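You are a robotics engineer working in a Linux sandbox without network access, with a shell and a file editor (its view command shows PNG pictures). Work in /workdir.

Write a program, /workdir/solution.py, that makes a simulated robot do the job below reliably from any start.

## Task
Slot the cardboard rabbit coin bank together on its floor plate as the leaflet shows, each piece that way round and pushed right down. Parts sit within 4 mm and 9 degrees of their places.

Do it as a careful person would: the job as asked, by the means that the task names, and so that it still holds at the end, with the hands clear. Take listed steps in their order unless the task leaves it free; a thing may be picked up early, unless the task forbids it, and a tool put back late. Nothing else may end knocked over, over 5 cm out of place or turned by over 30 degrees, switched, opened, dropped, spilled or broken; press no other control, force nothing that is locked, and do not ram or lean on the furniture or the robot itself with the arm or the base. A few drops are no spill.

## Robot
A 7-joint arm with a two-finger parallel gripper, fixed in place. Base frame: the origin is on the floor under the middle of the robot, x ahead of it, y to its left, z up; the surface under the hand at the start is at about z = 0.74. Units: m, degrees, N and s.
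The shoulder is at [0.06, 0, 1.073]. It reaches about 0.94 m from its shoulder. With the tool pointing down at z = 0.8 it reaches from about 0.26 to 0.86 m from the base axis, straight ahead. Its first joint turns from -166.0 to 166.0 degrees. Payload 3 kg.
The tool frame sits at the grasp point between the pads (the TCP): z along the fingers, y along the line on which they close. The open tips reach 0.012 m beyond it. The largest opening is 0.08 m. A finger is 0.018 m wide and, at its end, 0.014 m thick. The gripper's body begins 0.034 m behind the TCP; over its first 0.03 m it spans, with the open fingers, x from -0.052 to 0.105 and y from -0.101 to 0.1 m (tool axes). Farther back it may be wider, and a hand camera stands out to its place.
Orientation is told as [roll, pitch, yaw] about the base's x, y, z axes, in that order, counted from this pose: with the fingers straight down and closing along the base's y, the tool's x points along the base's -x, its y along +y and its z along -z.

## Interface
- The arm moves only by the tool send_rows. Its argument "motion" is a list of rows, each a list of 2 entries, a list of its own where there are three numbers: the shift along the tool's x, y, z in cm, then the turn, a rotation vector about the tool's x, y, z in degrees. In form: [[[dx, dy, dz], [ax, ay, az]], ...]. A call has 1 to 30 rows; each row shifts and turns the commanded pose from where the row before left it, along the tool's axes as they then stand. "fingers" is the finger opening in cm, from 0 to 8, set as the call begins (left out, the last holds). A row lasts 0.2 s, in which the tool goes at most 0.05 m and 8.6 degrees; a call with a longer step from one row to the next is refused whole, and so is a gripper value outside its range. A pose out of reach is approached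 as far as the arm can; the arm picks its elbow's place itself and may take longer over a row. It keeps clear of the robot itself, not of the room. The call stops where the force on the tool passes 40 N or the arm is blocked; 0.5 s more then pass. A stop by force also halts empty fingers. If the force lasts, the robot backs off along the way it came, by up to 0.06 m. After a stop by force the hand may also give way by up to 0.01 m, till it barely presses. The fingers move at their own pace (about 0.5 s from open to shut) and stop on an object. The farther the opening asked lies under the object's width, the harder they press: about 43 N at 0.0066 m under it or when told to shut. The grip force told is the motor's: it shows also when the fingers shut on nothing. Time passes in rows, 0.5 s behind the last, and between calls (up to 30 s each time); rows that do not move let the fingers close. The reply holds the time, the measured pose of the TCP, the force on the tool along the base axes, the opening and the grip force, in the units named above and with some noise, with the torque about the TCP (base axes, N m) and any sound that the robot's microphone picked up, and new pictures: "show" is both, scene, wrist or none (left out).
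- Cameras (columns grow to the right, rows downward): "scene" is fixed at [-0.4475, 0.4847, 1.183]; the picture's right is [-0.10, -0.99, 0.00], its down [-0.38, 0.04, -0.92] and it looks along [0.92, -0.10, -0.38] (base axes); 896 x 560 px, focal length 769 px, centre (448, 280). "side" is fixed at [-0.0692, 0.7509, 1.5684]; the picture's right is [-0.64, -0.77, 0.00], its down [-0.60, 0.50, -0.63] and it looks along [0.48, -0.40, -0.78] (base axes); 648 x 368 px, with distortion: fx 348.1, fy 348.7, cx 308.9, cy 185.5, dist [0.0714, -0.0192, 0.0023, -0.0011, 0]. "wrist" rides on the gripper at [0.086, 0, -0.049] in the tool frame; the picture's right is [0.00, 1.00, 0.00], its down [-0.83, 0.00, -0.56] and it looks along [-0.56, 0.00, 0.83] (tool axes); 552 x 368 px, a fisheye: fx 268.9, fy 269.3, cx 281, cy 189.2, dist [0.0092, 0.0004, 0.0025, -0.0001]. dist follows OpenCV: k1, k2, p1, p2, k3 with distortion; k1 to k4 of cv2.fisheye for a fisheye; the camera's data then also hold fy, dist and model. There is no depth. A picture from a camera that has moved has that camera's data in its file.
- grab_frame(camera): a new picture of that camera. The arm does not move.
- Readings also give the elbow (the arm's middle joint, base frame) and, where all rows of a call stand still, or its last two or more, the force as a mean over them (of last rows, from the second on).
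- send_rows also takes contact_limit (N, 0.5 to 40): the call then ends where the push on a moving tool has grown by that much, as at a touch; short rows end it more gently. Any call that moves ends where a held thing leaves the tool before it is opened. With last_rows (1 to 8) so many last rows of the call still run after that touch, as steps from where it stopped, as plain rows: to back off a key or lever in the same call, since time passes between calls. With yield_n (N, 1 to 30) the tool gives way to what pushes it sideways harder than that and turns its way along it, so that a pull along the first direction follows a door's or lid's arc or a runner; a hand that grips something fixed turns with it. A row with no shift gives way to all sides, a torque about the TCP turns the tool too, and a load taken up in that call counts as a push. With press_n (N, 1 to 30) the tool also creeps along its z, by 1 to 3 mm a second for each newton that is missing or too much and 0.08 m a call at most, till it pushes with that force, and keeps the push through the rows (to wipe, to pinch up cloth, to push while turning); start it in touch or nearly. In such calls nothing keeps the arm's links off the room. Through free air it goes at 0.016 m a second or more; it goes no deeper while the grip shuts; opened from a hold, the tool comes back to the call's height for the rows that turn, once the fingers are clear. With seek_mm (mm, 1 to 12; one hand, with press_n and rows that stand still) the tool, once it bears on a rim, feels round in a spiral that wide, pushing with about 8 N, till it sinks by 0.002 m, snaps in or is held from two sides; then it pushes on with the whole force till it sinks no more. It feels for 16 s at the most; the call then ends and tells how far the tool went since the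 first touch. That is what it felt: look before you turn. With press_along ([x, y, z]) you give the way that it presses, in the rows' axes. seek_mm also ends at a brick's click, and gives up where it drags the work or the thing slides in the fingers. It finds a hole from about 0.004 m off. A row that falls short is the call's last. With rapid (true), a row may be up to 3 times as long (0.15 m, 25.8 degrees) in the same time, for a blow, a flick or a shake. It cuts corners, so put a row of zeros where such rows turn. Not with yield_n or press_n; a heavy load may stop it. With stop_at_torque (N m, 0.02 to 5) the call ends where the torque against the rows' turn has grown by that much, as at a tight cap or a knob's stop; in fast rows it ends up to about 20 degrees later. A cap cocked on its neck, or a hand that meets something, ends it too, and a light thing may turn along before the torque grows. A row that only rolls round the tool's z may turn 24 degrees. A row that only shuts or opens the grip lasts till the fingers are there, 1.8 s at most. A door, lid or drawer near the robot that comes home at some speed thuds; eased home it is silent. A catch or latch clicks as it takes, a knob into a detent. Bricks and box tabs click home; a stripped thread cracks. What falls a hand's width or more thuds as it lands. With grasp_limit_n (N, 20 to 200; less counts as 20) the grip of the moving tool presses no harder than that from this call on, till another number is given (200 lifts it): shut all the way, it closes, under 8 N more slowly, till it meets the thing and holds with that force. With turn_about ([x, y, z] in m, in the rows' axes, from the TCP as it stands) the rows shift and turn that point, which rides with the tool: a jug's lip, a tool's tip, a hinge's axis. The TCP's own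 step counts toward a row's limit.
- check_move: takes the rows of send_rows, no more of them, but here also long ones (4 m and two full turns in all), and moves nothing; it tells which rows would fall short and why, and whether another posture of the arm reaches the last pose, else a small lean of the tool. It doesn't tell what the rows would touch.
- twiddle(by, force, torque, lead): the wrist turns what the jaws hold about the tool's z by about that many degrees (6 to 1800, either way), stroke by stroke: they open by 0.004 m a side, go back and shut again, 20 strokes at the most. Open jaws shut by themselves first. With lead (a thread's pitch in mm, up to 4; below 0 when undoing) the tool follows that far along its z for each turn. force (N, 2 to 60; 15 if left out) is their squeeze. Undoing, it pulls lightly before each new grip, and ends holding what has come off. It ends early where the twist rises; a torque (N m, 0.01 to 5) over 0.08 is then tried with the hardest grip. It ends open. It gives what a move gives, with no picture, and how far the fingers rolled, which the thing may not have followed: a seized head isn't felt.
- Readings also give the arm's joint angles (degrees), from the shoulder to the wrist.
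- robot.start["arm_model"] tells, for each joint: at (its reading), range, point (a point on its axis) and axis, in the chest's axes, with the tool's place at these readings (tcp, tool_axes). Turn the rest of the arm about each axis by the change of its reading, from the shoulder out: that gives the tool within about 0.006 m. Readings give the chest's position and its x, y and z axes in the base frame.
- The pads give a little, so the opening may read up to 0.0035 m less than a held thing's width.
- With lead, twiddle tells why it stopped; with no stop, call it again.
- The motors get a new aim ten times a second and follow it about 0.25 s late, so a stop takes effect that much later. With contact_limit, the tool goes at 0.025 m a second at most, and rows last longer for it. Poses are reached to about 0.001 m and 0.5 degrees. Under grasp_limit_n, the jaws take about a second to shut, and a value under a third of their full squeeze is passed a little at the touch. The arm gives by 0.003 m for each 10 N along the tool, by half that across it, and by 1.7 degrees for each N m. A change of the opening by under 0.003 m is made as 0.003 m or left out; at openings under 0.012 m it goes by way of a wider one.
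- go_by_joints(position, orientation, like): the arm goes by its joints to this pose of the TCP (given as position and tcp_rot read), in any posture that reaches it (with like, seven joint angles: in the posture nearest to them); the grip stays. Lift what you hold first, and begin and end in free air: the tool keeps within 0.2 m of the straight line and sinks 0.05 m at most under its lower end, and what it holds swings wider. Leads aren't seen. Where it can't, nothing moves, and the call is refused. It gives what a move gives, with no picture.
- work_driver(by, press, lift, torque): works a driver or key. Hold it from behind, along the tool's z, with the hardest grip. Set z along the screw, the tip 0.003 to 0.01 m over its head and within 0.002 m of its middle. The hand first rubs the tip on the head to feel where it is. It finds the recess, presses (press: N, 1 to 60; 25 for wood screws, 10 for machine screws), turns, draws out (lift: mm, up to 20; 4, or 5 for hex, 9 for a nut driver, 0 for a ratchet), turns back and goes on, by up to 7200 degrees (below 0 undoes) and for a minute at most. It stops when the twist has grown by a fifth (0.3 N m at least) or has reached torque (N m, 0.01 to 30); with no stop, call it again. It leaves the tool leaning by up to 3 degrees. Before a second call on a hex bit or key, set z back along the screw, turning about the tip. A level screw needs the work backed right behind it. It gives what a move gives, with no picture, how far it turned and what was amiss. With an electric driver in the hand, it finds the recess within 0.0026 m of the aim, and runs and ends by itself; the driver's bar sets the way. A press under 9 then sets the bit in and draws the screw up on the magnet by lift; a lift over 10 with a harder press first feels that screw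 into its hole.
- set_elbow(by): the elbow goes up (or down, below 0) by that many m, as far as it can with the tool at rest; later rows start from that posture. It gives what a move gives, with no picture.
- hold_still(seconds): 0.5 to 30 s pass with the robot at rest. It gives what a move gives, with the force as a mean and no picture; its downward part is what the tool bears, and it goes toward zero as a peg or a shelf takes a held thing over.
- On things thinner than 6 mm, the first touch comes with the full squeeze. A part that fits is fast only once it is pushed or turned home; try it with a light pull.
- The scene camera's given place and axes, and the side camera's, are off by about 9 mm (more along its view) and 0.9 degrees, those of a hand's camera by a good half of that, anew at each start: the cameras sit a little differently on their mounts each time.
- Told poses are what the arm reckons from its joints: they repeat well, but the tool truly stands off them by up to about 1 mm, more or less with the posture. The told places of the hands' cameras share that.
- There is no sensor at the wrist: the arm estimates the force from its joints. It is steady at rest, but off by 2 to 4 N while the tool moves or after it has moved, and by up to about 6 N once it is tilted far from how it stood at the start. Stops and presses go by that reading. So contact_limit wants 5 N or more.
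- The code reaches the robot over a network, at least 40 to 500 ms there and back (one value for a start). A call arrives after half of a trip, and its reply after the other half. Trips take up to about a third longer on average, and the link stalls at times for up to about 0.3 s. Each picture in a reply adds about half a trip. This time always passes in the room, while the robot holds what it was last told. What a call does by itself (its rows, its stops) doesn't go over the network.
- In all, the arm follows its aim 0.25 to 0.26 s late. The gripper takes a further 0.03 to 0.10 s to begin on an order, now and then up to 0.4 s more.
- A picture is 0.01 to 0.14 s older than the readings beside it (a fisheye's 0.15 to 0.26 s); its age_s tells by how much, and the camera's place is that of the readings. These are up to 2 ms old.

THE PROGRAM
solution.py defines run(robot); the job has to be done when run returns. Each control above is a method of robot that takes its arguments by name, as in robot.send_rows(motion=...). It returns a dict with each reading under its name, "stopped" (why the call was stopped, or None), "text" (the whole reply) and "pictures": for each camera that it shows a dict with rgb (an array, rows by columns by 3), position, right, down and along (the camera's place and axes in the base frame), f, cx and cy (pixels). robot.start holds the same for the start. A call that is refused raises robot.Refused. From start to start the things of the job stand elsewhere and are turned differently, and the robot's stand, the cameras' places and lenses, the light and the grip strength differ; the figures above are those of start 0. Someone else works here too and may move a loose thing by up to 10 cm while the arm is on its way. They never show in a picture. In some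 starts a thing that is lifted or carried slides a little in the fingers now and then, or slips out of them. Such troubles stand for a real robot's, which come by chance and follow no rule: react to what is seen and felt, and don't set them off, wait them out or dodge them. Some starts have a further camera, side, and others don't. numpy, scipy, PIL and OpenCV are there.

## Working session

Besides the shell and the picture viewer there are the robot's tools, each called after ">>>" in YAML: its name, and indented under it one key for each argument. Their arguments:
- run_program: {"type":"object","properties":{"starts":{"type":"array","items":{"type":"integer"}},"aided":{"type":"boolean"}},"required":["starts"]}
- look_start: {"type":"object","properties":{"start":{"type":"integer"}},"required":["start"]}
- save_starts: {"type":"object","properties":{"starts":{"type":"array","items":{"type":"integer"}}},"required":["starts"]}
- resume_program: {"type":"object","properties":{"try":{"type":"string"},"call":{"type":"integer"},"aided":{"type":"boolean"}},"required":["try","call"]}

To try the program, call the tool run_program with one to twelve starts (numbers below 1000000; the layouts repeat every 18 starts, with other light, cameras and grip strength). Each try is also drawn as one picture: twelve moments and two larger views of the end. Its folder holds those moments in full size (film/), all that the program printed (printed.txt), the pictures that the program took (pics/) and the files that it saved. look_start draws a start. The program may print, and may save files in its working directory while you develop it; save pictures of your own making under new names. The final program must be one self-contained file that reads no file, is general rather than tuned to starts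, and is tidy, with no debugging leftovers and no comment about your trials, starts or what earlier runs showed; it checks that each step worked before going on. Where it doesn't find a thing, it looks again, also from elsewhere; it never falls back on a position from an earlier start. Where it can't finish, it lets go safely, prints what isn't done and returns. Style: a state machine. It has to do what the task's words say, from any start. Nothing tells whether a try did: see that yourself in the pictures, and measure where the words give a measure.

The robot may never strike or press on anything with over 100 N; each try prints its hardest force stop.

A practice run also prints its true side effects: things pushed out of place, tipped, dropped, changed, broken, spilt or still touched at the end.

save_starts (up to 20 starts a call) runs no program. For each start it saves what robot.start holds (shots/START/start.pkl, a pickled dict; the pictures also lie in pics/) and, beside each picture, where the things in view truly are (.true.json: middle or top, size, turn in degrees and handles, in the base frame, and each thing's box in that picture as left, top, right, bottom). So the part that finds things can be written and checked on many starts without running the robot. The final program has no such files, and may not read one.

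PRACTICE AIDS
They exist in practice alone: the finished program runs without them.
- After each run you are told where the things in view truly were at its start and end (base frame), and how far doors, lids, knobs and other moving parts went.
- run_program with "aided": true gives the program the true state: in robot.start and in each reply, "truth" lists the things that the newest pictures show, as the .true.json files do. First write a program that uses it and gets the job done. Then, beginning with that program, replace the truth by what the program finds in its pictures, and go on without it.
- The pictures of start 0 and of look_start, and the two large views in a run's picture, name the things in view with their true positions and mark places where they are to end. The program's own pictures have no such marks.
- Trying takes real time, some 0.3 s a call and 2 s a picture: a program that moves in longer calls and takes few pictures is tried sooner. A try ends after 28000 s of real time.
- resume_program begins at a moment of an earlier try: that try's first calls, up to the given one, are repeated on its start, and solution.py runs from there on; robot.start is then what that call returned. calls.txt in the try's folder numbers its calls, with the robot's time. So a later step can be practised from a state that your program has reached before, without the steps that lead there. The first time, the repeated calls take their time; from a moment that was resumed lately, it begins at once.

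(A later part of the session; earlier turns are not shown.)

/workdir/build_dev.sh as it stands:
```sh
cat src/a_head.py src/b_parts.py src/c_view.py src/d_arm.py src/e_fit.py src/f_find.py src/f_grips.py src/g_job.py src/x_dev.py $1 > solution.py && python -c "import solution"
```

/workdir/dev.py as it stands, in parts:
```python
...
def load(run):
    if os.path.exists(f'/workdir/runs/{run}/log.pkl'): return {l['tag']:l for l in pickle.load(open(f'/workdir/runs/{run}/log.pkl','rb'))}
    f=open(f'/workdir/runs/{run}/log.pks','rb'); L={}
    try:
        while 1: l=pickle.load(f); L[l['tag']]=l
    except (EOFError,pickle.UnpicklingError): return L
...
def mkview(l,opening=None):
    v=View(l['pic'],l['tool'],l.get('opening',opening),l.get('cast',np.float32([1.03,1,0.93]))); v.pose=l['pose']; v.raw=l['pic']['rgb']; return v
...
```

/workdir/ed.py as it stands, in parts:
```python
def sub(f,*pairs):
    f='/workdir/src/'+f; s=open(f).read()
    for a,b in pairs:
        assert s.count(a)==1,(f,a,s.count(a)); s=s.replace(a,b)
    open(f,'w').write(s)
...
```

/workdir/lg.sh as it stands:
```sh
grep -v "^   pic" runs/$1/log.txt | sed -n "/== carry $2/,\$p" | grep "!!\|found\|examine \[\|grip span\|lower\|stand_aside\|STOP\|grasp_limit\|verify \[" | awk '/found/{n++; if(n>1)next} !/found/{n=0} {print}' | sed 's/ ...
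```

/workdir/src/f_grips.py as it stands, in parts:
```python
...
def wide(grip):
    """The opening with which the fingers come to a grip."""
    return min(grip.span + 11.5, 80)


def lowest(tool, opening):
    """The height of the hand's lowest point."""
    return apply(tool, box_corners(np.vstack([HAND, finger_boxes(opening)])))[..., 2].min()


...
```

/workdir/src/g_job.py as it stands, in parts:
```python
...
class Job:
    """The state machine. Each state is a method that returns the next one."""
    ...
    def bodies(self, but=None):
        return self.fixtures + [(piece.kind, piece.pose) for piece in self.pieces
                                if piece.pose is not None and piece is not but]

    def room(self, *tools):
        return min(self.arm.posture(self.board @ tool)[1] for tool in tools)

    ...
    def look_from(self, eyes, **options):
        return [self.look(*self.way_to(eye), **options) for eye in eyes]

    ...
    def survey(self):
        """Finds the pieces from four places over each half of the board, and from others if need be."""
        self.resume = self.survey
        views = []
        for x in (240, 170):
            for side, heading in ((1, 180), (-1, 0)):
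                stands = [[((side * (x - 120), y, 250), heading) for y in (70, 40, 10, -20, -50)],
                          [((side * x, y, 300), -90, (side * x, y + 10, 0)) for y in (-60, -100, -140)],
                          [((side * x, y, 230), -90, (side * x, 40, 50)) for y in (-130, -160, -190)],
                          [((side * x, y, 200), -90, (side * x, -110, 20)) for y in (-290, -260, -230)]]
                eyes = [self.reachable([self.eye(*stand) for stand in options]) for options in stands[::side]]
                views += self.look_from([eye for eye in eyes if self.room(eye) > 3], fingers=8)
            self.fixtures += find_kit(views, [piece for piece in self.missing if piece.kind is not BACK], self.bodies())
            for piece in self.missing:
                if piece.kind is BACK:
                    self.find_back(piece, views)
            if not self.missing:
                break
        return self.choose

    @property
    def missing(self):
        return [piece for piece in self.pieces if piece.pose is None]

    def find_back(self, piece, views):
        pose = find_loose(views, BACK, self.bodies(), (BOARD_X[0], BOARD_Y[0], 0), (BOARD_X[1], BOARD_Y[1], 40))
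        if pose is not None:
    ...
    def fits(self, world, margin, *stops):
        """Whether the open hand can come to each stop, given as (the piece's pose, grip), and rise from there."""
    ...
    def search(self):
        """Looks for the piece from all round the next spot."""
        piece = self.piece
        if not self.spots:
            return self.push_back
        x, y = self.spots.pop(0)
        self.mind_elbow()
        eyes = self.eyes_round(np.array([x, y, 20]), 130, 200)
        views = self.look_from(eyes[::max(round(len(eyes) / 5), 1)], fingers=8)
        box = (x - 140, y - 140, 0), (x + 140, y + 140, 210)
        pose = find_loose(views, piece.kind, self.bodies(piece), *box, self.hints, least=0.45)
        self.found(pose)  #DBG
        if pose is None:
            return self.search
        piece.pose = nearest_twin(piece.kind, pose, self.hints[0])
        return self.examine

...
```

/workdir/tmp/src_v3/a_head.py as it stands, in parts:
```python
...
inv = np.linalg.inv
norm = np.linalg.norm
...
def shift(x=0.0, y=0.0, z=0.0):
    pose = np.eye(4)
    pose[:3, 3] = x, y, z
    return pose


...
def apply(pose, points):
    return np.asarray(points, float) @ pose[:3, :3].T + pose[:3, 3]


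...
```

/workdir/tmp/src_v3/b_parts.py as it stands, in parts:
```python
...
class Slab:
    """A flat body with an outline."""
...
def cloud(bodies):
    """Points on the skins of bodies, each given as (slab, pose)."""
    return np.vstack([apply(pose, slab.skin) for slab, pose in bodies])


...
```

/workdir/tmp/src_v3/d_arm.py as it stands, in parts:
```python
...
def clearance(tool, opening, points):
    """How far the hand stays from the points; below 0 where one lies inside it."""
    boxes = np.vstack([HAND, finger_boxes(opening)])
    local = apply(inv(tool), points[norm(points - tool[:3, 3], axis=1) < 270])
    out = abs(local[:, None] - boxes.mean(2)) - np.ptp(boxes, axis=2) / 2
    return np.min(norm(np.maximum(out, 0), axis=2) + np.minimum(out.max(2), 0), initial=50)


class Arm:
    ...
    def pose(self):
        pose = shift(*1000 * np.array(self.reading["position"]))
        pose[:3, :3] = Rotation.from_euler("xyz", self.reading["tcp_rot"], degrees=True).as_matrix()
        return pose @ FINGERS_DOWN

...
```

```bash
cd /workdir && echo START3; sh lg.sh 022_start3 "near ear" 40; echo START4; sh lg.sh 022_start4 "far foot" 50; echo START5; tail -30 runs/022_start5/log.txt | cut -c1-200; echo START6; sh lg.sh 022_start6 rump 30; cat t_fail.py
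```

```text
START3
   call 21 {'show': 'wrist'} t 1041.9 F [-0.3, 1.0, 0.0] w 0.0 18.9 STOP dropped 7/21 
!! dropped 7/21
   found 1.74 share 0.82 [214.5  28.9   2.1] n [   0.    0. -100.]
   examine [ 0.5 -0.4 -0.3  0.2 -0.  -0. ] 0.86
   grip span 30.4 tool [225.3  30.5  16.    0.5  24.7  -1.9] aside [  -0.  -184.7   22.2   -1.7    1.7   90. ]
   call 1 {'fingers': 0, 'grasp_limit_n': 20} t 1105.1 F [-1.6, 2.4, -1.5] w 0.0287 19.1  
== stand_aside near ear
   call 15 {'contact_limit': 8} t 1119.1 F [-2.3, 5.5, 0.3] w 0.0287 19.1 STOP stopped in row 15: the force on the tool changed by as much as was asked
   found 1.56 share 0.87 [  64.3 -188.1    2.5] n [   1.    0. -100.]
   examine [-0.3 -0.2  0.2  0.3  0.  -0. ] 0.86
   grip span 29.8 tool [  73.8 -176.3   16.2  -54.   -27.3 -117.4] aside [  -2.4 -184.1   22.2   -1.1    1.9   60. ]
   call 1 {'fingers': 0, 'grasp_limit_n': 20} t 1176.3 F [0.7, 1.2, -2.8] w 0.029 18.7  
== stand_aside near ear
   found 0.77 share 0.32 [  35.6 -197.2   10.9] n [23. 96. 16.]
   examine [  2.   -1.    2.7  -1.6   0.3 -10.9] 0.46
   grip span 4.0 tool [  38.7 -198.9   16.3    0.9   25.1  -13.1] aside [ -22.  -136.    13.4   20.6   76.8  -25.1]
   call 1 {'fingers': 0, 'grasp_limit_n': 200} t 1250.7 F [-1.1, 3.2, 0.4] w 0.0 19.5  
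!! not in the fingers
   found -0.20 share 0.29 [-50.8 -12.7 196.4] n [ -1. 100.   3.]
START4
   call 20 {'show': 'wrist'} t 530.3 F [-1.8, 1.2, 1.2] w 0.0 25.2 STOP dropped 5/20 
!! dropped 5/20
   found 1.57 share 0.80 [-160.4 -177.1   10.5] n [ -2. -60.  80.]
   examine [-0.1 -0.1 -0.1  1.6  0.   0.4] 0.7
   grip span 59.9 tool [-161.1 -179.9   18.7   13.7    7.7  -86.2] aside [ -13.2 -162.     7.5   -0.   127.3  127.3]
   call 1 {'fingers': 0, 'grasp_limit_n': 20} t 587.9 F [-3.4, -1.3, 1.7] w 0.0592 19.4  
== stand_aside far foot
   found 1.90 share 0.94 [   2.4 -161.8    2.7] n [ -1.   0. 100.]
   examine [-0.  -0.1  0.1  0.  -0.2  0.2] 0.9
   grip span 21.3 tool [  10.4 -165.8   15.9   71.9   -5.9  155.4] aside [  -4.7 -180.5   18.2   93.9   25.2 -122.4]
   call 1 {'fingers': 0, 'grasp_limit_n': 20} t 683.7 F [0.0, 1.7, 0.8] w 0.0 12.6  
!! not in the fingers
   found 1.89 share 0.93 [ -26.5 -154.6    2.6] n [ -1.   0. 100.]
   examine [-0.1 -0.1  0.1  0.  -0.2  0.2] 0.89
   grip span 17.3 tool [  -7.1 -162.4   15.9   69.3   -9.8  149.5] aside [  -4.7 -180.5   13.8   93.9   25.2 -122.4]
   call 1 {'fingers': 0, 'grasp_limit_n': 20} t 763.9 F [-1.9, 0.0, 0.7] w 0.0 0.8  
!! not in the fingers
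   found 1.15 share 0.74 [ -99.8 -204.4    3.6] n [-8.  6. 99.]
   examine [-0.3 -0.6  0.   2.9 -0.9  0. ] 0.56
   grip span 16.2 tool [-109.1 -222.    17.5   22.    14.  -100.2] aside [  47.3 -173.1   13.8  -76.5   44.2   99.7]
   call 1 {'fingers': 0, 'grasp_limit_n': 20} t 834.0 F [-0.3, -0.1, 0.5] w 0.0 18.6  
!! not in the fingers
   found 1.21 share 0.77 [ -98.1 -203.4    4.3] n [ -3.   8. 100.]
   examine [-0.5 -0.8 -0.  -0.2  0.  -1.2] 0.58
   grip span 25.6 tool [ -97.3 -185.2   15.6   15.9   14.2  -86.7] aside [ -13.2 -162.     2.8   -0.   127.3  127.3]
   call 1 {'fingers': 0, 'grasp_limit_n': 20} t 897.8 F [-0.6, -0.1, 2.4] w 0.0265 19.0  
== stand_aside far foot
   found 1.89 share 0.93 [   2.1 -161.3    2.6] n [ -1.   0. 100.]
   examine [-0.  -0.   0.   0.1 -0.2  0.2] 0.9
   grip span 24.4 tool [   1.1 -163.1   15.8   73.7   -3.1  158.9] aside [  -4.7 -180.5   25.9   93.9   25.2 -122.4]
   call 1 {'fingers': 0, 'grasp_limit_n': 20} t 979.2 F [0.5, 0.6, -0.4] w 0.0 12.9  
!! not in the fingers
   found 1.88 share 0.93 [ -33.2 -152.7    2.6] n [ -1.   0. 100.]
   examine [-0.   0.   0.1  0.1 -0.1  0.2] 0.88
   grip span 26.1 tool [ -35.4 -156.    13.3   -0.2   -0.3  -29.3] aside [ -13.2 -162.     2.8   -0.   127.3  127.3]
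   call 1 {'fingers': 0, 'grasp_limit_n': 20} t 1045.6 F [-1.7, -1.6, 2.3] w 0.0247 19.3  
== stand_aside far foot
   found 1.91 share 0.95 [   2.6 -161.6    2.6] n [ -1.   0. 100.]
   examine [-0.1 -0.1  0.1  0.1 -0.2  0.2] 0.89
   grip span 19.3 tool [  12.3 -166.3   16.     2.2   24.7  -10.7] aside [  47.3 -173.1   23.5  -76.5   44.2   99.7]
   call 1 {'fingers': 0, 'grasp_limit_n': 20} t 1117.7 F [-2.3, -0.3, 5.1] w 0.0 19.4  
!! not in the fingers
   found 1.92 share 0.96 [  -0.9 -160.4    2.6] n [ -1.   0. 100.]
   examine [-0.1 -0.1  0.1  0.1 -0.2  0.2] 0.88
   grip span 26.1 tool [  -3.  -164.    13.2   -0.1   -0.3  -22.6] aside [ -13.2 -162.     2.8   -0.   127.3  127.3]
   call 1 {'fingers': 0, 'grasp_limit_n': 20} t 1183.9 F [-1.3, -0.3, 1.0] w 0.0248 19.9  
== stand_aside far foot
   found 1.91 share 0.94 [   2.4 -163.5    2.7] n [ -1.   0. 100.]
   examine [-0.1 -0.   0.1  0.1 -0.1  0.2] 0.9
START5
   call 8 {'show': 'wrist', 'fingers': 8} t 49.0 F [0.2, 1.9, 0.0] w 0.08 0.0 j [3.2, 20.7, 28.9, 116.3, -12.5, 38.9, -5.6]  
   pic -1 survey2
   call 7 {'show': 'wrist', 'fingers': 8} t 51.3 F [-0.2, 0.8, -0.5] w 0.08 0.1 j [-5.7, -0.8, 32.8, 149.0, 7.6, 23.8, -24.6]  
   pic -1 survey3
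   call 14 {'show': 'wrist', 'fingers': 8} t 55.5 F [0.7, 0.5, 1.2] w 0.08 0.1 j [32.6, 19.9, 49.8, 128.0, -34.8, 36.8, 62.8]  
   pic -1 survey4
   call 7 {'show': 'wrist', 'fingers': 8} t 57.9 F [-0.3, 0.2, 0.3] w 0.08 0.1 j [37.9, 37.9, 43.7, 96.9, -37.0, 52.7, 51.7]  
   pic -1 survey5
   call 8 {'show': 'wrist', 'fingers': 8} t 60.4 F [1.7, 0.9, 1.4] w 0.08 0.0 j [47.8, 56.6, 44.1, 56.3, -21.0, 97.8, 38.7]  
   pic -1 survey6
   call 16 {'show': 'wrist', 'fingers': 8} t 64.6 F [1.1, -0.9, 1.5] w 0.08 0.1 j [41.8, 61.4, 50.3, 56.6, -43.8, 78.1, -51.7]  
   pic -1 survey7
== choose 
   call 1 {} t 92.9 F [1.0, -0.9, 1.5] w 0.08 0.0 j [41.8, 61.4, 50.3, 56.6, -43.8, 78.1, -51.7]  
   joints
== inspect far flank
   call 16 {'show': 'wrist', 'fingers': 1.55} t 99.4 F [0.1, -0.1, 0.0] w 0.0151 0.0 j [88.6, 51.8, -15.2, 70.8, 7.0, 48.9, 31.1]  
   pic 0 inspect0
   inspect [ 0.2 -0.  -0.1  0.1 -0.2 -0. ] 0.99
== plan far flank
== grasp far flank
   grip span 4.0 tool [-319.3   80.3   59.9  -46.7    0.3 -173.8] aside [  -3.2 -136.3    7.5    0.     0.     0. ]
   call 18 {'show': 'wrist', 'fingers': 1.55} t 113.9 F [1.3, -0.3, -0.2] w 0.0151 0.1 j [77.1, 74.1, -9.7, 26.9, 13.7, 81.2, 62.5]  ['out of reach, approached as far as the arm can: row 6 (row 6: the
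!! out of reach
== recover far flank
   call 5 {} t 115.9 F [0.3, -0.6, -0.9] w 0.0151 0.1 j [76.9, 72.5, -10.0, 24.8, 13.8, 84.8, 62.9]  
   call 12 {'show': 'wrist'} t 119.5 F [-0.3, -0.8, -0.4] w 0.0151 0.0 j [69.4, 0.1, -13.8, 133.4, 0.0, 46.6, 10.7]  
   pic 0 recover0
== miss far flank
== search far flank
START6
   call 24 {'show': 'wrist'} t 206.9 F [-1.8, -1.1, -0.1] w 0.0 17.5 STOP dropped 7/24 
!! dropped 7/24
   found 1.61 share 0.78 [325.1 129.1   9.8] n [ -0. -21. -98.]
   examine [ 0.3  0.4  0.3 -0.9 -0.1  0.1] 0.8
!! no grip fits
from dev import *
import re,sys
ims=[]
for run,i in eval(sys.argv[1]):
    L=load(run); k=KIT[i].kind; lines=open(f'runs/{run}/log.txt').read().split('\n'); 
    for n,l in enumerate(lines):
        m=re.match(r'   grip span (\S+) tool \[(.*?)\]',l)
        if not m or not lines[n-1].endswith(KIT[i].name) or float(m[1])==4 or 'None' in l: continue
        tag=next(x for x in lines[n:] if x.startswith('   pic'))[7:]; P=L[tag]['poses'][i+1]; T=twist([float(x) for x in m[2].split()])@turn(x=180); s=float(m[1])
        nxt=next(x for x in lines[n+1:] if x.startswith('!!') or x.startswith('=='))
        G=inv(P)@T; im=np.full((300,330,3),255,np.uint8); c=k.centre[::2]; f=lambda p:tuple(np.int32((np.array(p)-c)*(2.6,-2.6)+(165,160)))
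        cv2.polylines(im,[np.array([f(p) for p in k.corners])],True,(0,0,0),1)
        for side in (-1,1):
            pts=apply(G,[(x,side*s/2,z) for x in np.arange(-9,9.1,.5) for z in np.arange(-8,12.1,.5)]); pts=pts[abs(pts[:,1])<2]
            for p in pts: cv2.circle(im,f(p[::2]),1,(255,0,0) if '!!' in nxt else (0,160,0),-1)
        up=inv(P)[:3,:3]@(0,0,1); cv2.arrowedLine(im,f(c),f(c+30*up[::2]),(0,0,255),1)
        cv2.putText(im,'%s s%.0f tilt%d low%.1f'%(tag,s,np.degrees(np.arccos(abs(P[2,1]))),lowest(T,s+11)),(3,14),0,.45,(0,0,0),1); ims.append(im)
sheet(ims,'x.png',6)
```

```bash
cd /workdir && ls runs | tr '\n' ' '; echo; for d in runs/0{0,1}*; do if [ -f $d/log.txt ]; then n=$(grep -c "^== release" $d/log.txt); echo "$d rel $n $(grep -h "left the\|dropped" $d/printed.txt | head -2 | cut -c1-150 | tr '\n' ' ')"; fi; done
```

```text
002_start0 003_start0 004_start3 005_start0 006_start1 006_start15 006_start2 006_start4 006_start5 006_start6 007_start1 007_start4 007_start6 008_start6 009_start0 009_start15 009_start4 009_start9 010_start10 010_start11 010_start12 010_start13 010_start14 010_start16 010_start17 010_start2 010_start3 010_start5 010_start7 010_start8 011_start13 011_start20 011_start23 011_start25 011_start28 011_start29 011_start32 011_start35 011_start37 011_start42 011_start45 011_start8 012_start20 013_start100 013_start101 013_start103 013_start112 014_start112 015_start200 015_start201 015_start202 015_start203 015_start204 015_start205 016_start206 016_start207 016_start208 016_start209 016_start210 016_start211 020_start209 020_start211 021_start211 022_start0 022_start1 022_start2 022_start3 022_start4 022_start5 022_start6 022_start7 
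runs/007_start1 rel 16 
runs/007_start4 rel 1 
runs/007_start6 rel 16 
runs/009_start0 rel 16 
runs/009_start15 rel 9 carry, near paw: stopped in row 11: the held thing left the tool; the command 
runs/009_start4 rel 13 
runs/009_start9 rel 16 
runs/010_start10 rel 10 
runs/010_start11 rel 0 
runs/010_start12 rel 16 
runs/010_start13 rel 5 
runs/010_start14 rel 0 
runs/010_start16 rel 16 
runs/010_start3 rel 16 
runs/010_start5 rel 10 
runs/010_start7 rel 10 
runs/010_start8 rel 3 
runs/011_start23 rel 16 
runs/011_start25 rel 1 carry, near flank: stopped in row 12: the held thing left the tool; the command 
runs/011_start28 rel 10 
runs/011_start29 rel 12 carry, face: stopped in row 23: the held thing left the tool; the command <run_path>.Surprise: stopped in row 23: the held thing left the tool; the commanded pose is now the measured one 
runs/011_start32 rel 16 
runs/011_start35 rel 16 
runs/011_start37 rel 16 
runs/011_start42 rel 2 
runs/011_start45 rel 16 
runs/012_start20 rel 0 
runs/013_start100 rel 16 
runs/013_start101 rel 14 carry, whiskers: stopped in row 7: the held thing left the tool; the commande 
runs/013_start103 rel 16 
runs/013_start112 rel 16 
runs/014_start112 rel 0 
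runs/015_start200 rel 4 rump:dropped 9/24 | GAVE UP 
runs/015_start201 rel 1 far flank:dropped 17/23 | chest:dropped 19/24 | GAVE UP 
runs/015_start202 rel 3 far flank:dropped 12/20 | GAVE UP 
runs/015_start203 rel 4 far flank:dropped 8/20 | far flank:blocked | aside | GAVE UP 
runs/015_start204 rel 4 
runs/015_start205 rel 4 chest:dropped 6/24 | aside | chest:not in the fin | aside | aside | rump:dropped 8/24 | aside | GAVE UP 
runs/016_start206 rel 13 back:dropped 20/30 | aside | near paw:dropped 9/20 | muzzle:dropped 5/14 | whiskers:dropped 7/25 | whiskers:not in the fin | whiskers:not in the fin | 
runs/016_start207 rel 16 near paw:dropped 9/20 | muzzle:dropped 10/14 | face:dropped 10/24 | aside | aside | whiskers:dropped 19/25 
runs/016_start208 rel 11 back:dropped 24/30 | aside | far paw:dropped 10/19 | aside | near paw:dropped 12/20 | aside | muzzle:dropped 7/14 | muzzle:not in the fin | muzzle:not 
runs/016_start209 rel 0 
runs/016_start210 rel 2 far flank:dropped 19/23 | rump:dropped 17/25 | aside | rump:not in the fin | rump:not in the fin | rump:stopped in row | rump:not in the fin | rump:no 
runs/016_start211 rel 4 near flank:dropped 13/18 | tail:dropped 7/18 | tail:not in the fin | tail:not in the fin | aside | tail:not in the fin | aside | tail:out of reach | t 
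```

```bash
cd /workdir && cat > t_5.py <<'E'
from dev import *
import types
L=load('022_start5'); l=L['0 grasp0'] if '0 grasp0' in L else L['0 inspect0']
r=types.SimpleNamespace(start=pickle.load(open('shots/5/start.pkl','rb')))
j=Job(r); v=mkview(l); j.mount=l['E']; j.board=v.told@j.mount@inv(v.pose)
j.fixtures=[(Slab(c,t),P) for c,t,P in l['fixtures']]
for p,P in zip(j.pieces,l['poses']): p.pose=P
print(apply(inv(j.board),j.arm.points[1]))
for p in j.pieces[1:]:
    w=cloud(j.bodies(p))
    for g in p.kind.grips:
        T=p.pose@g.pose
        print(p.name,p.pose[:3,3],[round(j.room(shift(z=u)@T@shift(z=-b)),1) for b,u in ((0,0),(40,0),(0,60))],[round(clearance(shift(z=u)@T@shift(z=-b),wide(g),w),1) for b,u in ((0, 0), (40, 0), (0, 25), (15, 0), (40, 40))],round(lowest(T,wide(g)),1),j.fits(w,-1,(p.pose,g)))
E
ls shots | tr '\n' ' '; python t_5.py
```

```text
0 1 10 11 12 13 14 15 16 17 2 209 3 300 301 302 303 304 305 306 307 308 309 310 311 312 313 314 315 316 317 318 319 320 321 322 323 324 325 326 327 328 329 330 331 332 333 334 335 336 337 338 339 340 341 342 343 344 345 346 347 348 349 350 351 352 353 354 355 356 357 358 4 5 6 7 8 9 [  96.1  -647.3   326.63]
far flank [-331.28   80.49    9.38] [-90, -90, -90] [np.float64(21.7), np.float64(50.0), np.float64(46.7), np.float64(36.7), np.float64(50.0)] 45.3 False
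far flank [-331.28   80.49    9.38] [-90, np.float64(-1.9), -90] [np.float64(-9.0), np.float64(18.8), np.float64(11.0), np.float64(1.3), np.float64(50.0)] 41.9 False
far flank [-331.28   80.49    9.38] [np.float64(8.3), np.float64(16.6), np.float64(13.2)] [np.float64(-16.0), np.float64(-11.4), np.float64(-16.0), np.float64(-16.0), np.float64(19.5)] 28.2 False
near flank [-186.01   80.39    9.24] [np.float64(14.8), np.float64(16.3), np.float64(16.5)] [np.float64(12.8), np.float64(50.0), np.float64(37.6), np.float64(27.7), np.float64(50.0)] 45.2 True
near flank [-186.01   80.39    9.24] [np.float64(25.3), np.float64(28.5), np.float64(27.5)] [np.float64(4.6), np.float64(44.6), np.float64(28.5), np.float64(19.6), np.float64(50.0)] 41.8 True
near flank [-186.01   80.39    9.24] [np.float64(28.9), np.float64(32.3), np.float64(31.8)] [np.float64(12.3), np.float64(50.0), np.float64(32.0), np.float64(27.3), np.float64(50.0)] 28.5 True
chest [185.14  80.44   1.75] [np.float64(37.1), np.float64(37.4), np.float64(37.2)] [np.float64(31.5), np.float64(50.0), np.float64(50.0), np.float64(46.5), np.float64(50.0)] 74.7 True
rump [325.23  80.41   1.81] [np.float64(25.3), np.float64(25.8), np.float64(25.6)] [np.float64(32.9), np.float64(50.0), np.float64(50.0), np.float64(46.2), np.float64(50.0)] 70.8 True
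rump [325.23  80.41   1.81] [np.float64(31.7), np.float64(33.7), np.float64(32.7)] [np.float64(19.8), np.float64(50.0), np.float64(43.9), np.float64(32.2), np.float64(50.0)] 68.4 True
rump [325.23  80.41   1.81] [np.float64(32.9), np.float64(35.3), np.float64(35.0)] [np.float64(5.5), np.float64(19.4), np.float64(29.9), np.float64(19.4), np.float64(48.4)] 66.8 True
back [165.14 -77.07  12.61] [np.float64(34.7), np.float64(34.7), np.float64(34.6)] [np.float64(8.0), np.float64(27.2), np.float64(18.4), np.float64(13.4), np.float64(42.1)] 10.6 True
back [165.14 -77.07  12.61] [np.float64(34.7), np.float64(34.7), np.float64(34.6)] [np.float64(8.2), np.float64(27.7), np.float64(18.8), np.float64(13.8), np.float64(42.4)] 11.4 True
tail [-175.53  -79.5    33.2 ] [np.float64(57.0), np.float64(55.4), np.float64(51.3)] [np.float64(2.9), np.float64(42.9), np.float64(24.6), np.float64(17.9), np.float64(50.0)] 25.8 True
far foot [-144.08 -159.91   15.97] [np.float64(60.4), np.float64(61.4), np.float64(58.7)] [np.float64(4.4), np.float64(40.8), np.float64(29.4), np.float64(18.1), np.float64(50.0)] 14.4 True
near foot [-244.32 -159.76   15.91] [np.float64(55.1), np.float64(53.7), np.float64(57.3)] [np.float64(4.1), np.float64(40.2), np.float64(29.1), np.float64(17.6), np.float64(50.0)] 14.1 True
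far paw [ 265.13 -159.74   23.89] [np.float64(39.8), np.float64(38.4), np.float64(38.0)] [np.float64(5.6), np.float64(45.6), np.float64(30.6), np.float64(20.6), np.float64(50.0)] 15.6 True
far paw [ 265.13 -159.74   23.89] [np.float64(39.5), np.float64(38.2), np.float64(37.9)] [np.float64(11.6), np.float64(48.2), np.float64(36.6), np.float64(26.6), np.float64(50.0)] 21.6 True
near paw [ 175.12 -159.55   23.9 ] [np.float64(36.6), np.float64(35.2), np.float64(34.8)] [np.float64(5.5), np.float64(45.5), np.float64(30.5), np.float64(20.5), np.float64(50.0)] 15.5 True
near paw [ 175.12 -159.55   23.9 ] [np.float64(36.3), np.float64(35.0), np.float64(34.7)] [np.float64(11.5), np.float64(50.0), np.float64(36.5), np.float64(26.5), np.float64(50.0)] 21.5 True
carrot [-287.99  -79.07   12.3 ] [np.float64(29.5), np.float64(29.2), np.float64(26.1)] [np.float64(4.3), np.float64(32.2), np.float64(26.8), np.float64(18.7), np.float64(50.0)] 17.0 True
carrot [-287.99  -79.07   12.3 ] [np.float64(55.1), np.float64(60.7), np.float64(62.5)] [np.float64(-4.1), np.float64(32.2), np.float64(19.2), np.float64(10.9), np.float64(50.0)] 17.0 False
muzzle [-156.16    0.13   40.85] [np.float64(46.9), np.float64(47.8), np.float64(48.0)] [np.float64(7.3), np.float64(47.3), np.float64(32.3), np.float64(22.3), np.float64(50.0)] 43.6 True
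face [-300.48    0.39   31.4 ] [np.float64(21.4), np.float64(23.0), np.float64(23.2)] [np.float64(0.3), np.float64(40.3), np.float64(25.3), np.float64(15.3), np.float64(50.0)] 36.4 True
face [-300.48    0.39   31.4 ] [np.float64(29.4), np.float64(30.8), np.float64(31.0)] [np.float64(7.3), np.float64(44.6), np.float64(31.4), np.float64(22.3), np.float64(50.0)] 36.2 True
whiskers [290.4  -79.02  21.98] [np.float64(59.6), np.float64(58.4), np.float64(58.0)] [np.float64(7.9), np.float64(35.1), np.float64(25.8), np.float64(22.9), np.float64(50.0)] 17.9 True
far ear [259.5    0.26  25.17] [np.float64(50.7), np.float64(50.1), np.float64(51.1)] [np.float64(9.3), np.float64(46.2), np.float64(33.9), np.float64(22.9), np.float64(50.0)] 63.6 True
near ear [174.35  -0.44  24.93] [np.float64(57.7), np.float64(57.6), np.float64(58.2)] [np.float64(1.1), np.float64(41.1), np.float64(25.3), np.float64(16.1), np.float64(50.0)] 63.4 True
```

```bash
cd /workdir && python - <<'E'
from ed import *
sub('g_job.py',
('''            if not self.missing:
                break
        return self.choose
''','''            if not self.missing:
                break
        for first, second in zip(self.pieces, self.pieces[1:]):
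            if first.kind is second.kind and self.distance(first) > self.distance(second):
                first.pose, second.pose = second.pose, first.pose
        return self.choose

    def distance(self, piece):
        return np.inf if piece.pose is None else norm((self.board @ piece.pose)[:2, 3] - self.arm.points[1, :2])
'''),
('''        views = self.look_from(eyes[::max(round(len(eyes) / 5), 1)], fingers=8)
''','''        if len(eyes) < 2:
            return self.search
        views = self.look_from(eyes[::max(round(len(eyes) / 5), 1)], fingers=8)
'''))
E
sh build_dev.sh; python - <<'E'
from dev import *
L=load('022_start7')
print(list(L)[-60:])
E
```

```text
['13 search18', '13 search19', '13 search20', '13 search21', '13 search22', '13 search23', '13 search24', '13 search25', '13 examine3', '13 examine4', '13 examine5', '13 grasp1', '13 stand_aside0', '13 search26', '13 search27', '13 search28', '13 search29', '13 search30', '13 examine6', '13 examine7', '13 examine8', '13 grasp2', '13 carry0', '13 verify0', '13 verify1', '14 inspect0', '14 grasp0', '14 carry0', '14 verify0', '14 verify1', '15 inspect0', '15 grasp0', '15 recover0', '15 search0', '15 search1', '15 search2', '15 search3', '15 search4', '15 search5', '15 search6', '15 search7', '15 search8', '15 search9', '15 examine0', '15 examine1', '15 examine2', '15 grasp1', '15 stand_aside0', '15 search10', '15 search11', '15 search12', '15 search13', '15 search14', '15 examine3', '15 examine4', '15 examine5', '15 grasp2', '15 carry0', '15 verify0', '15 verify1']
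```

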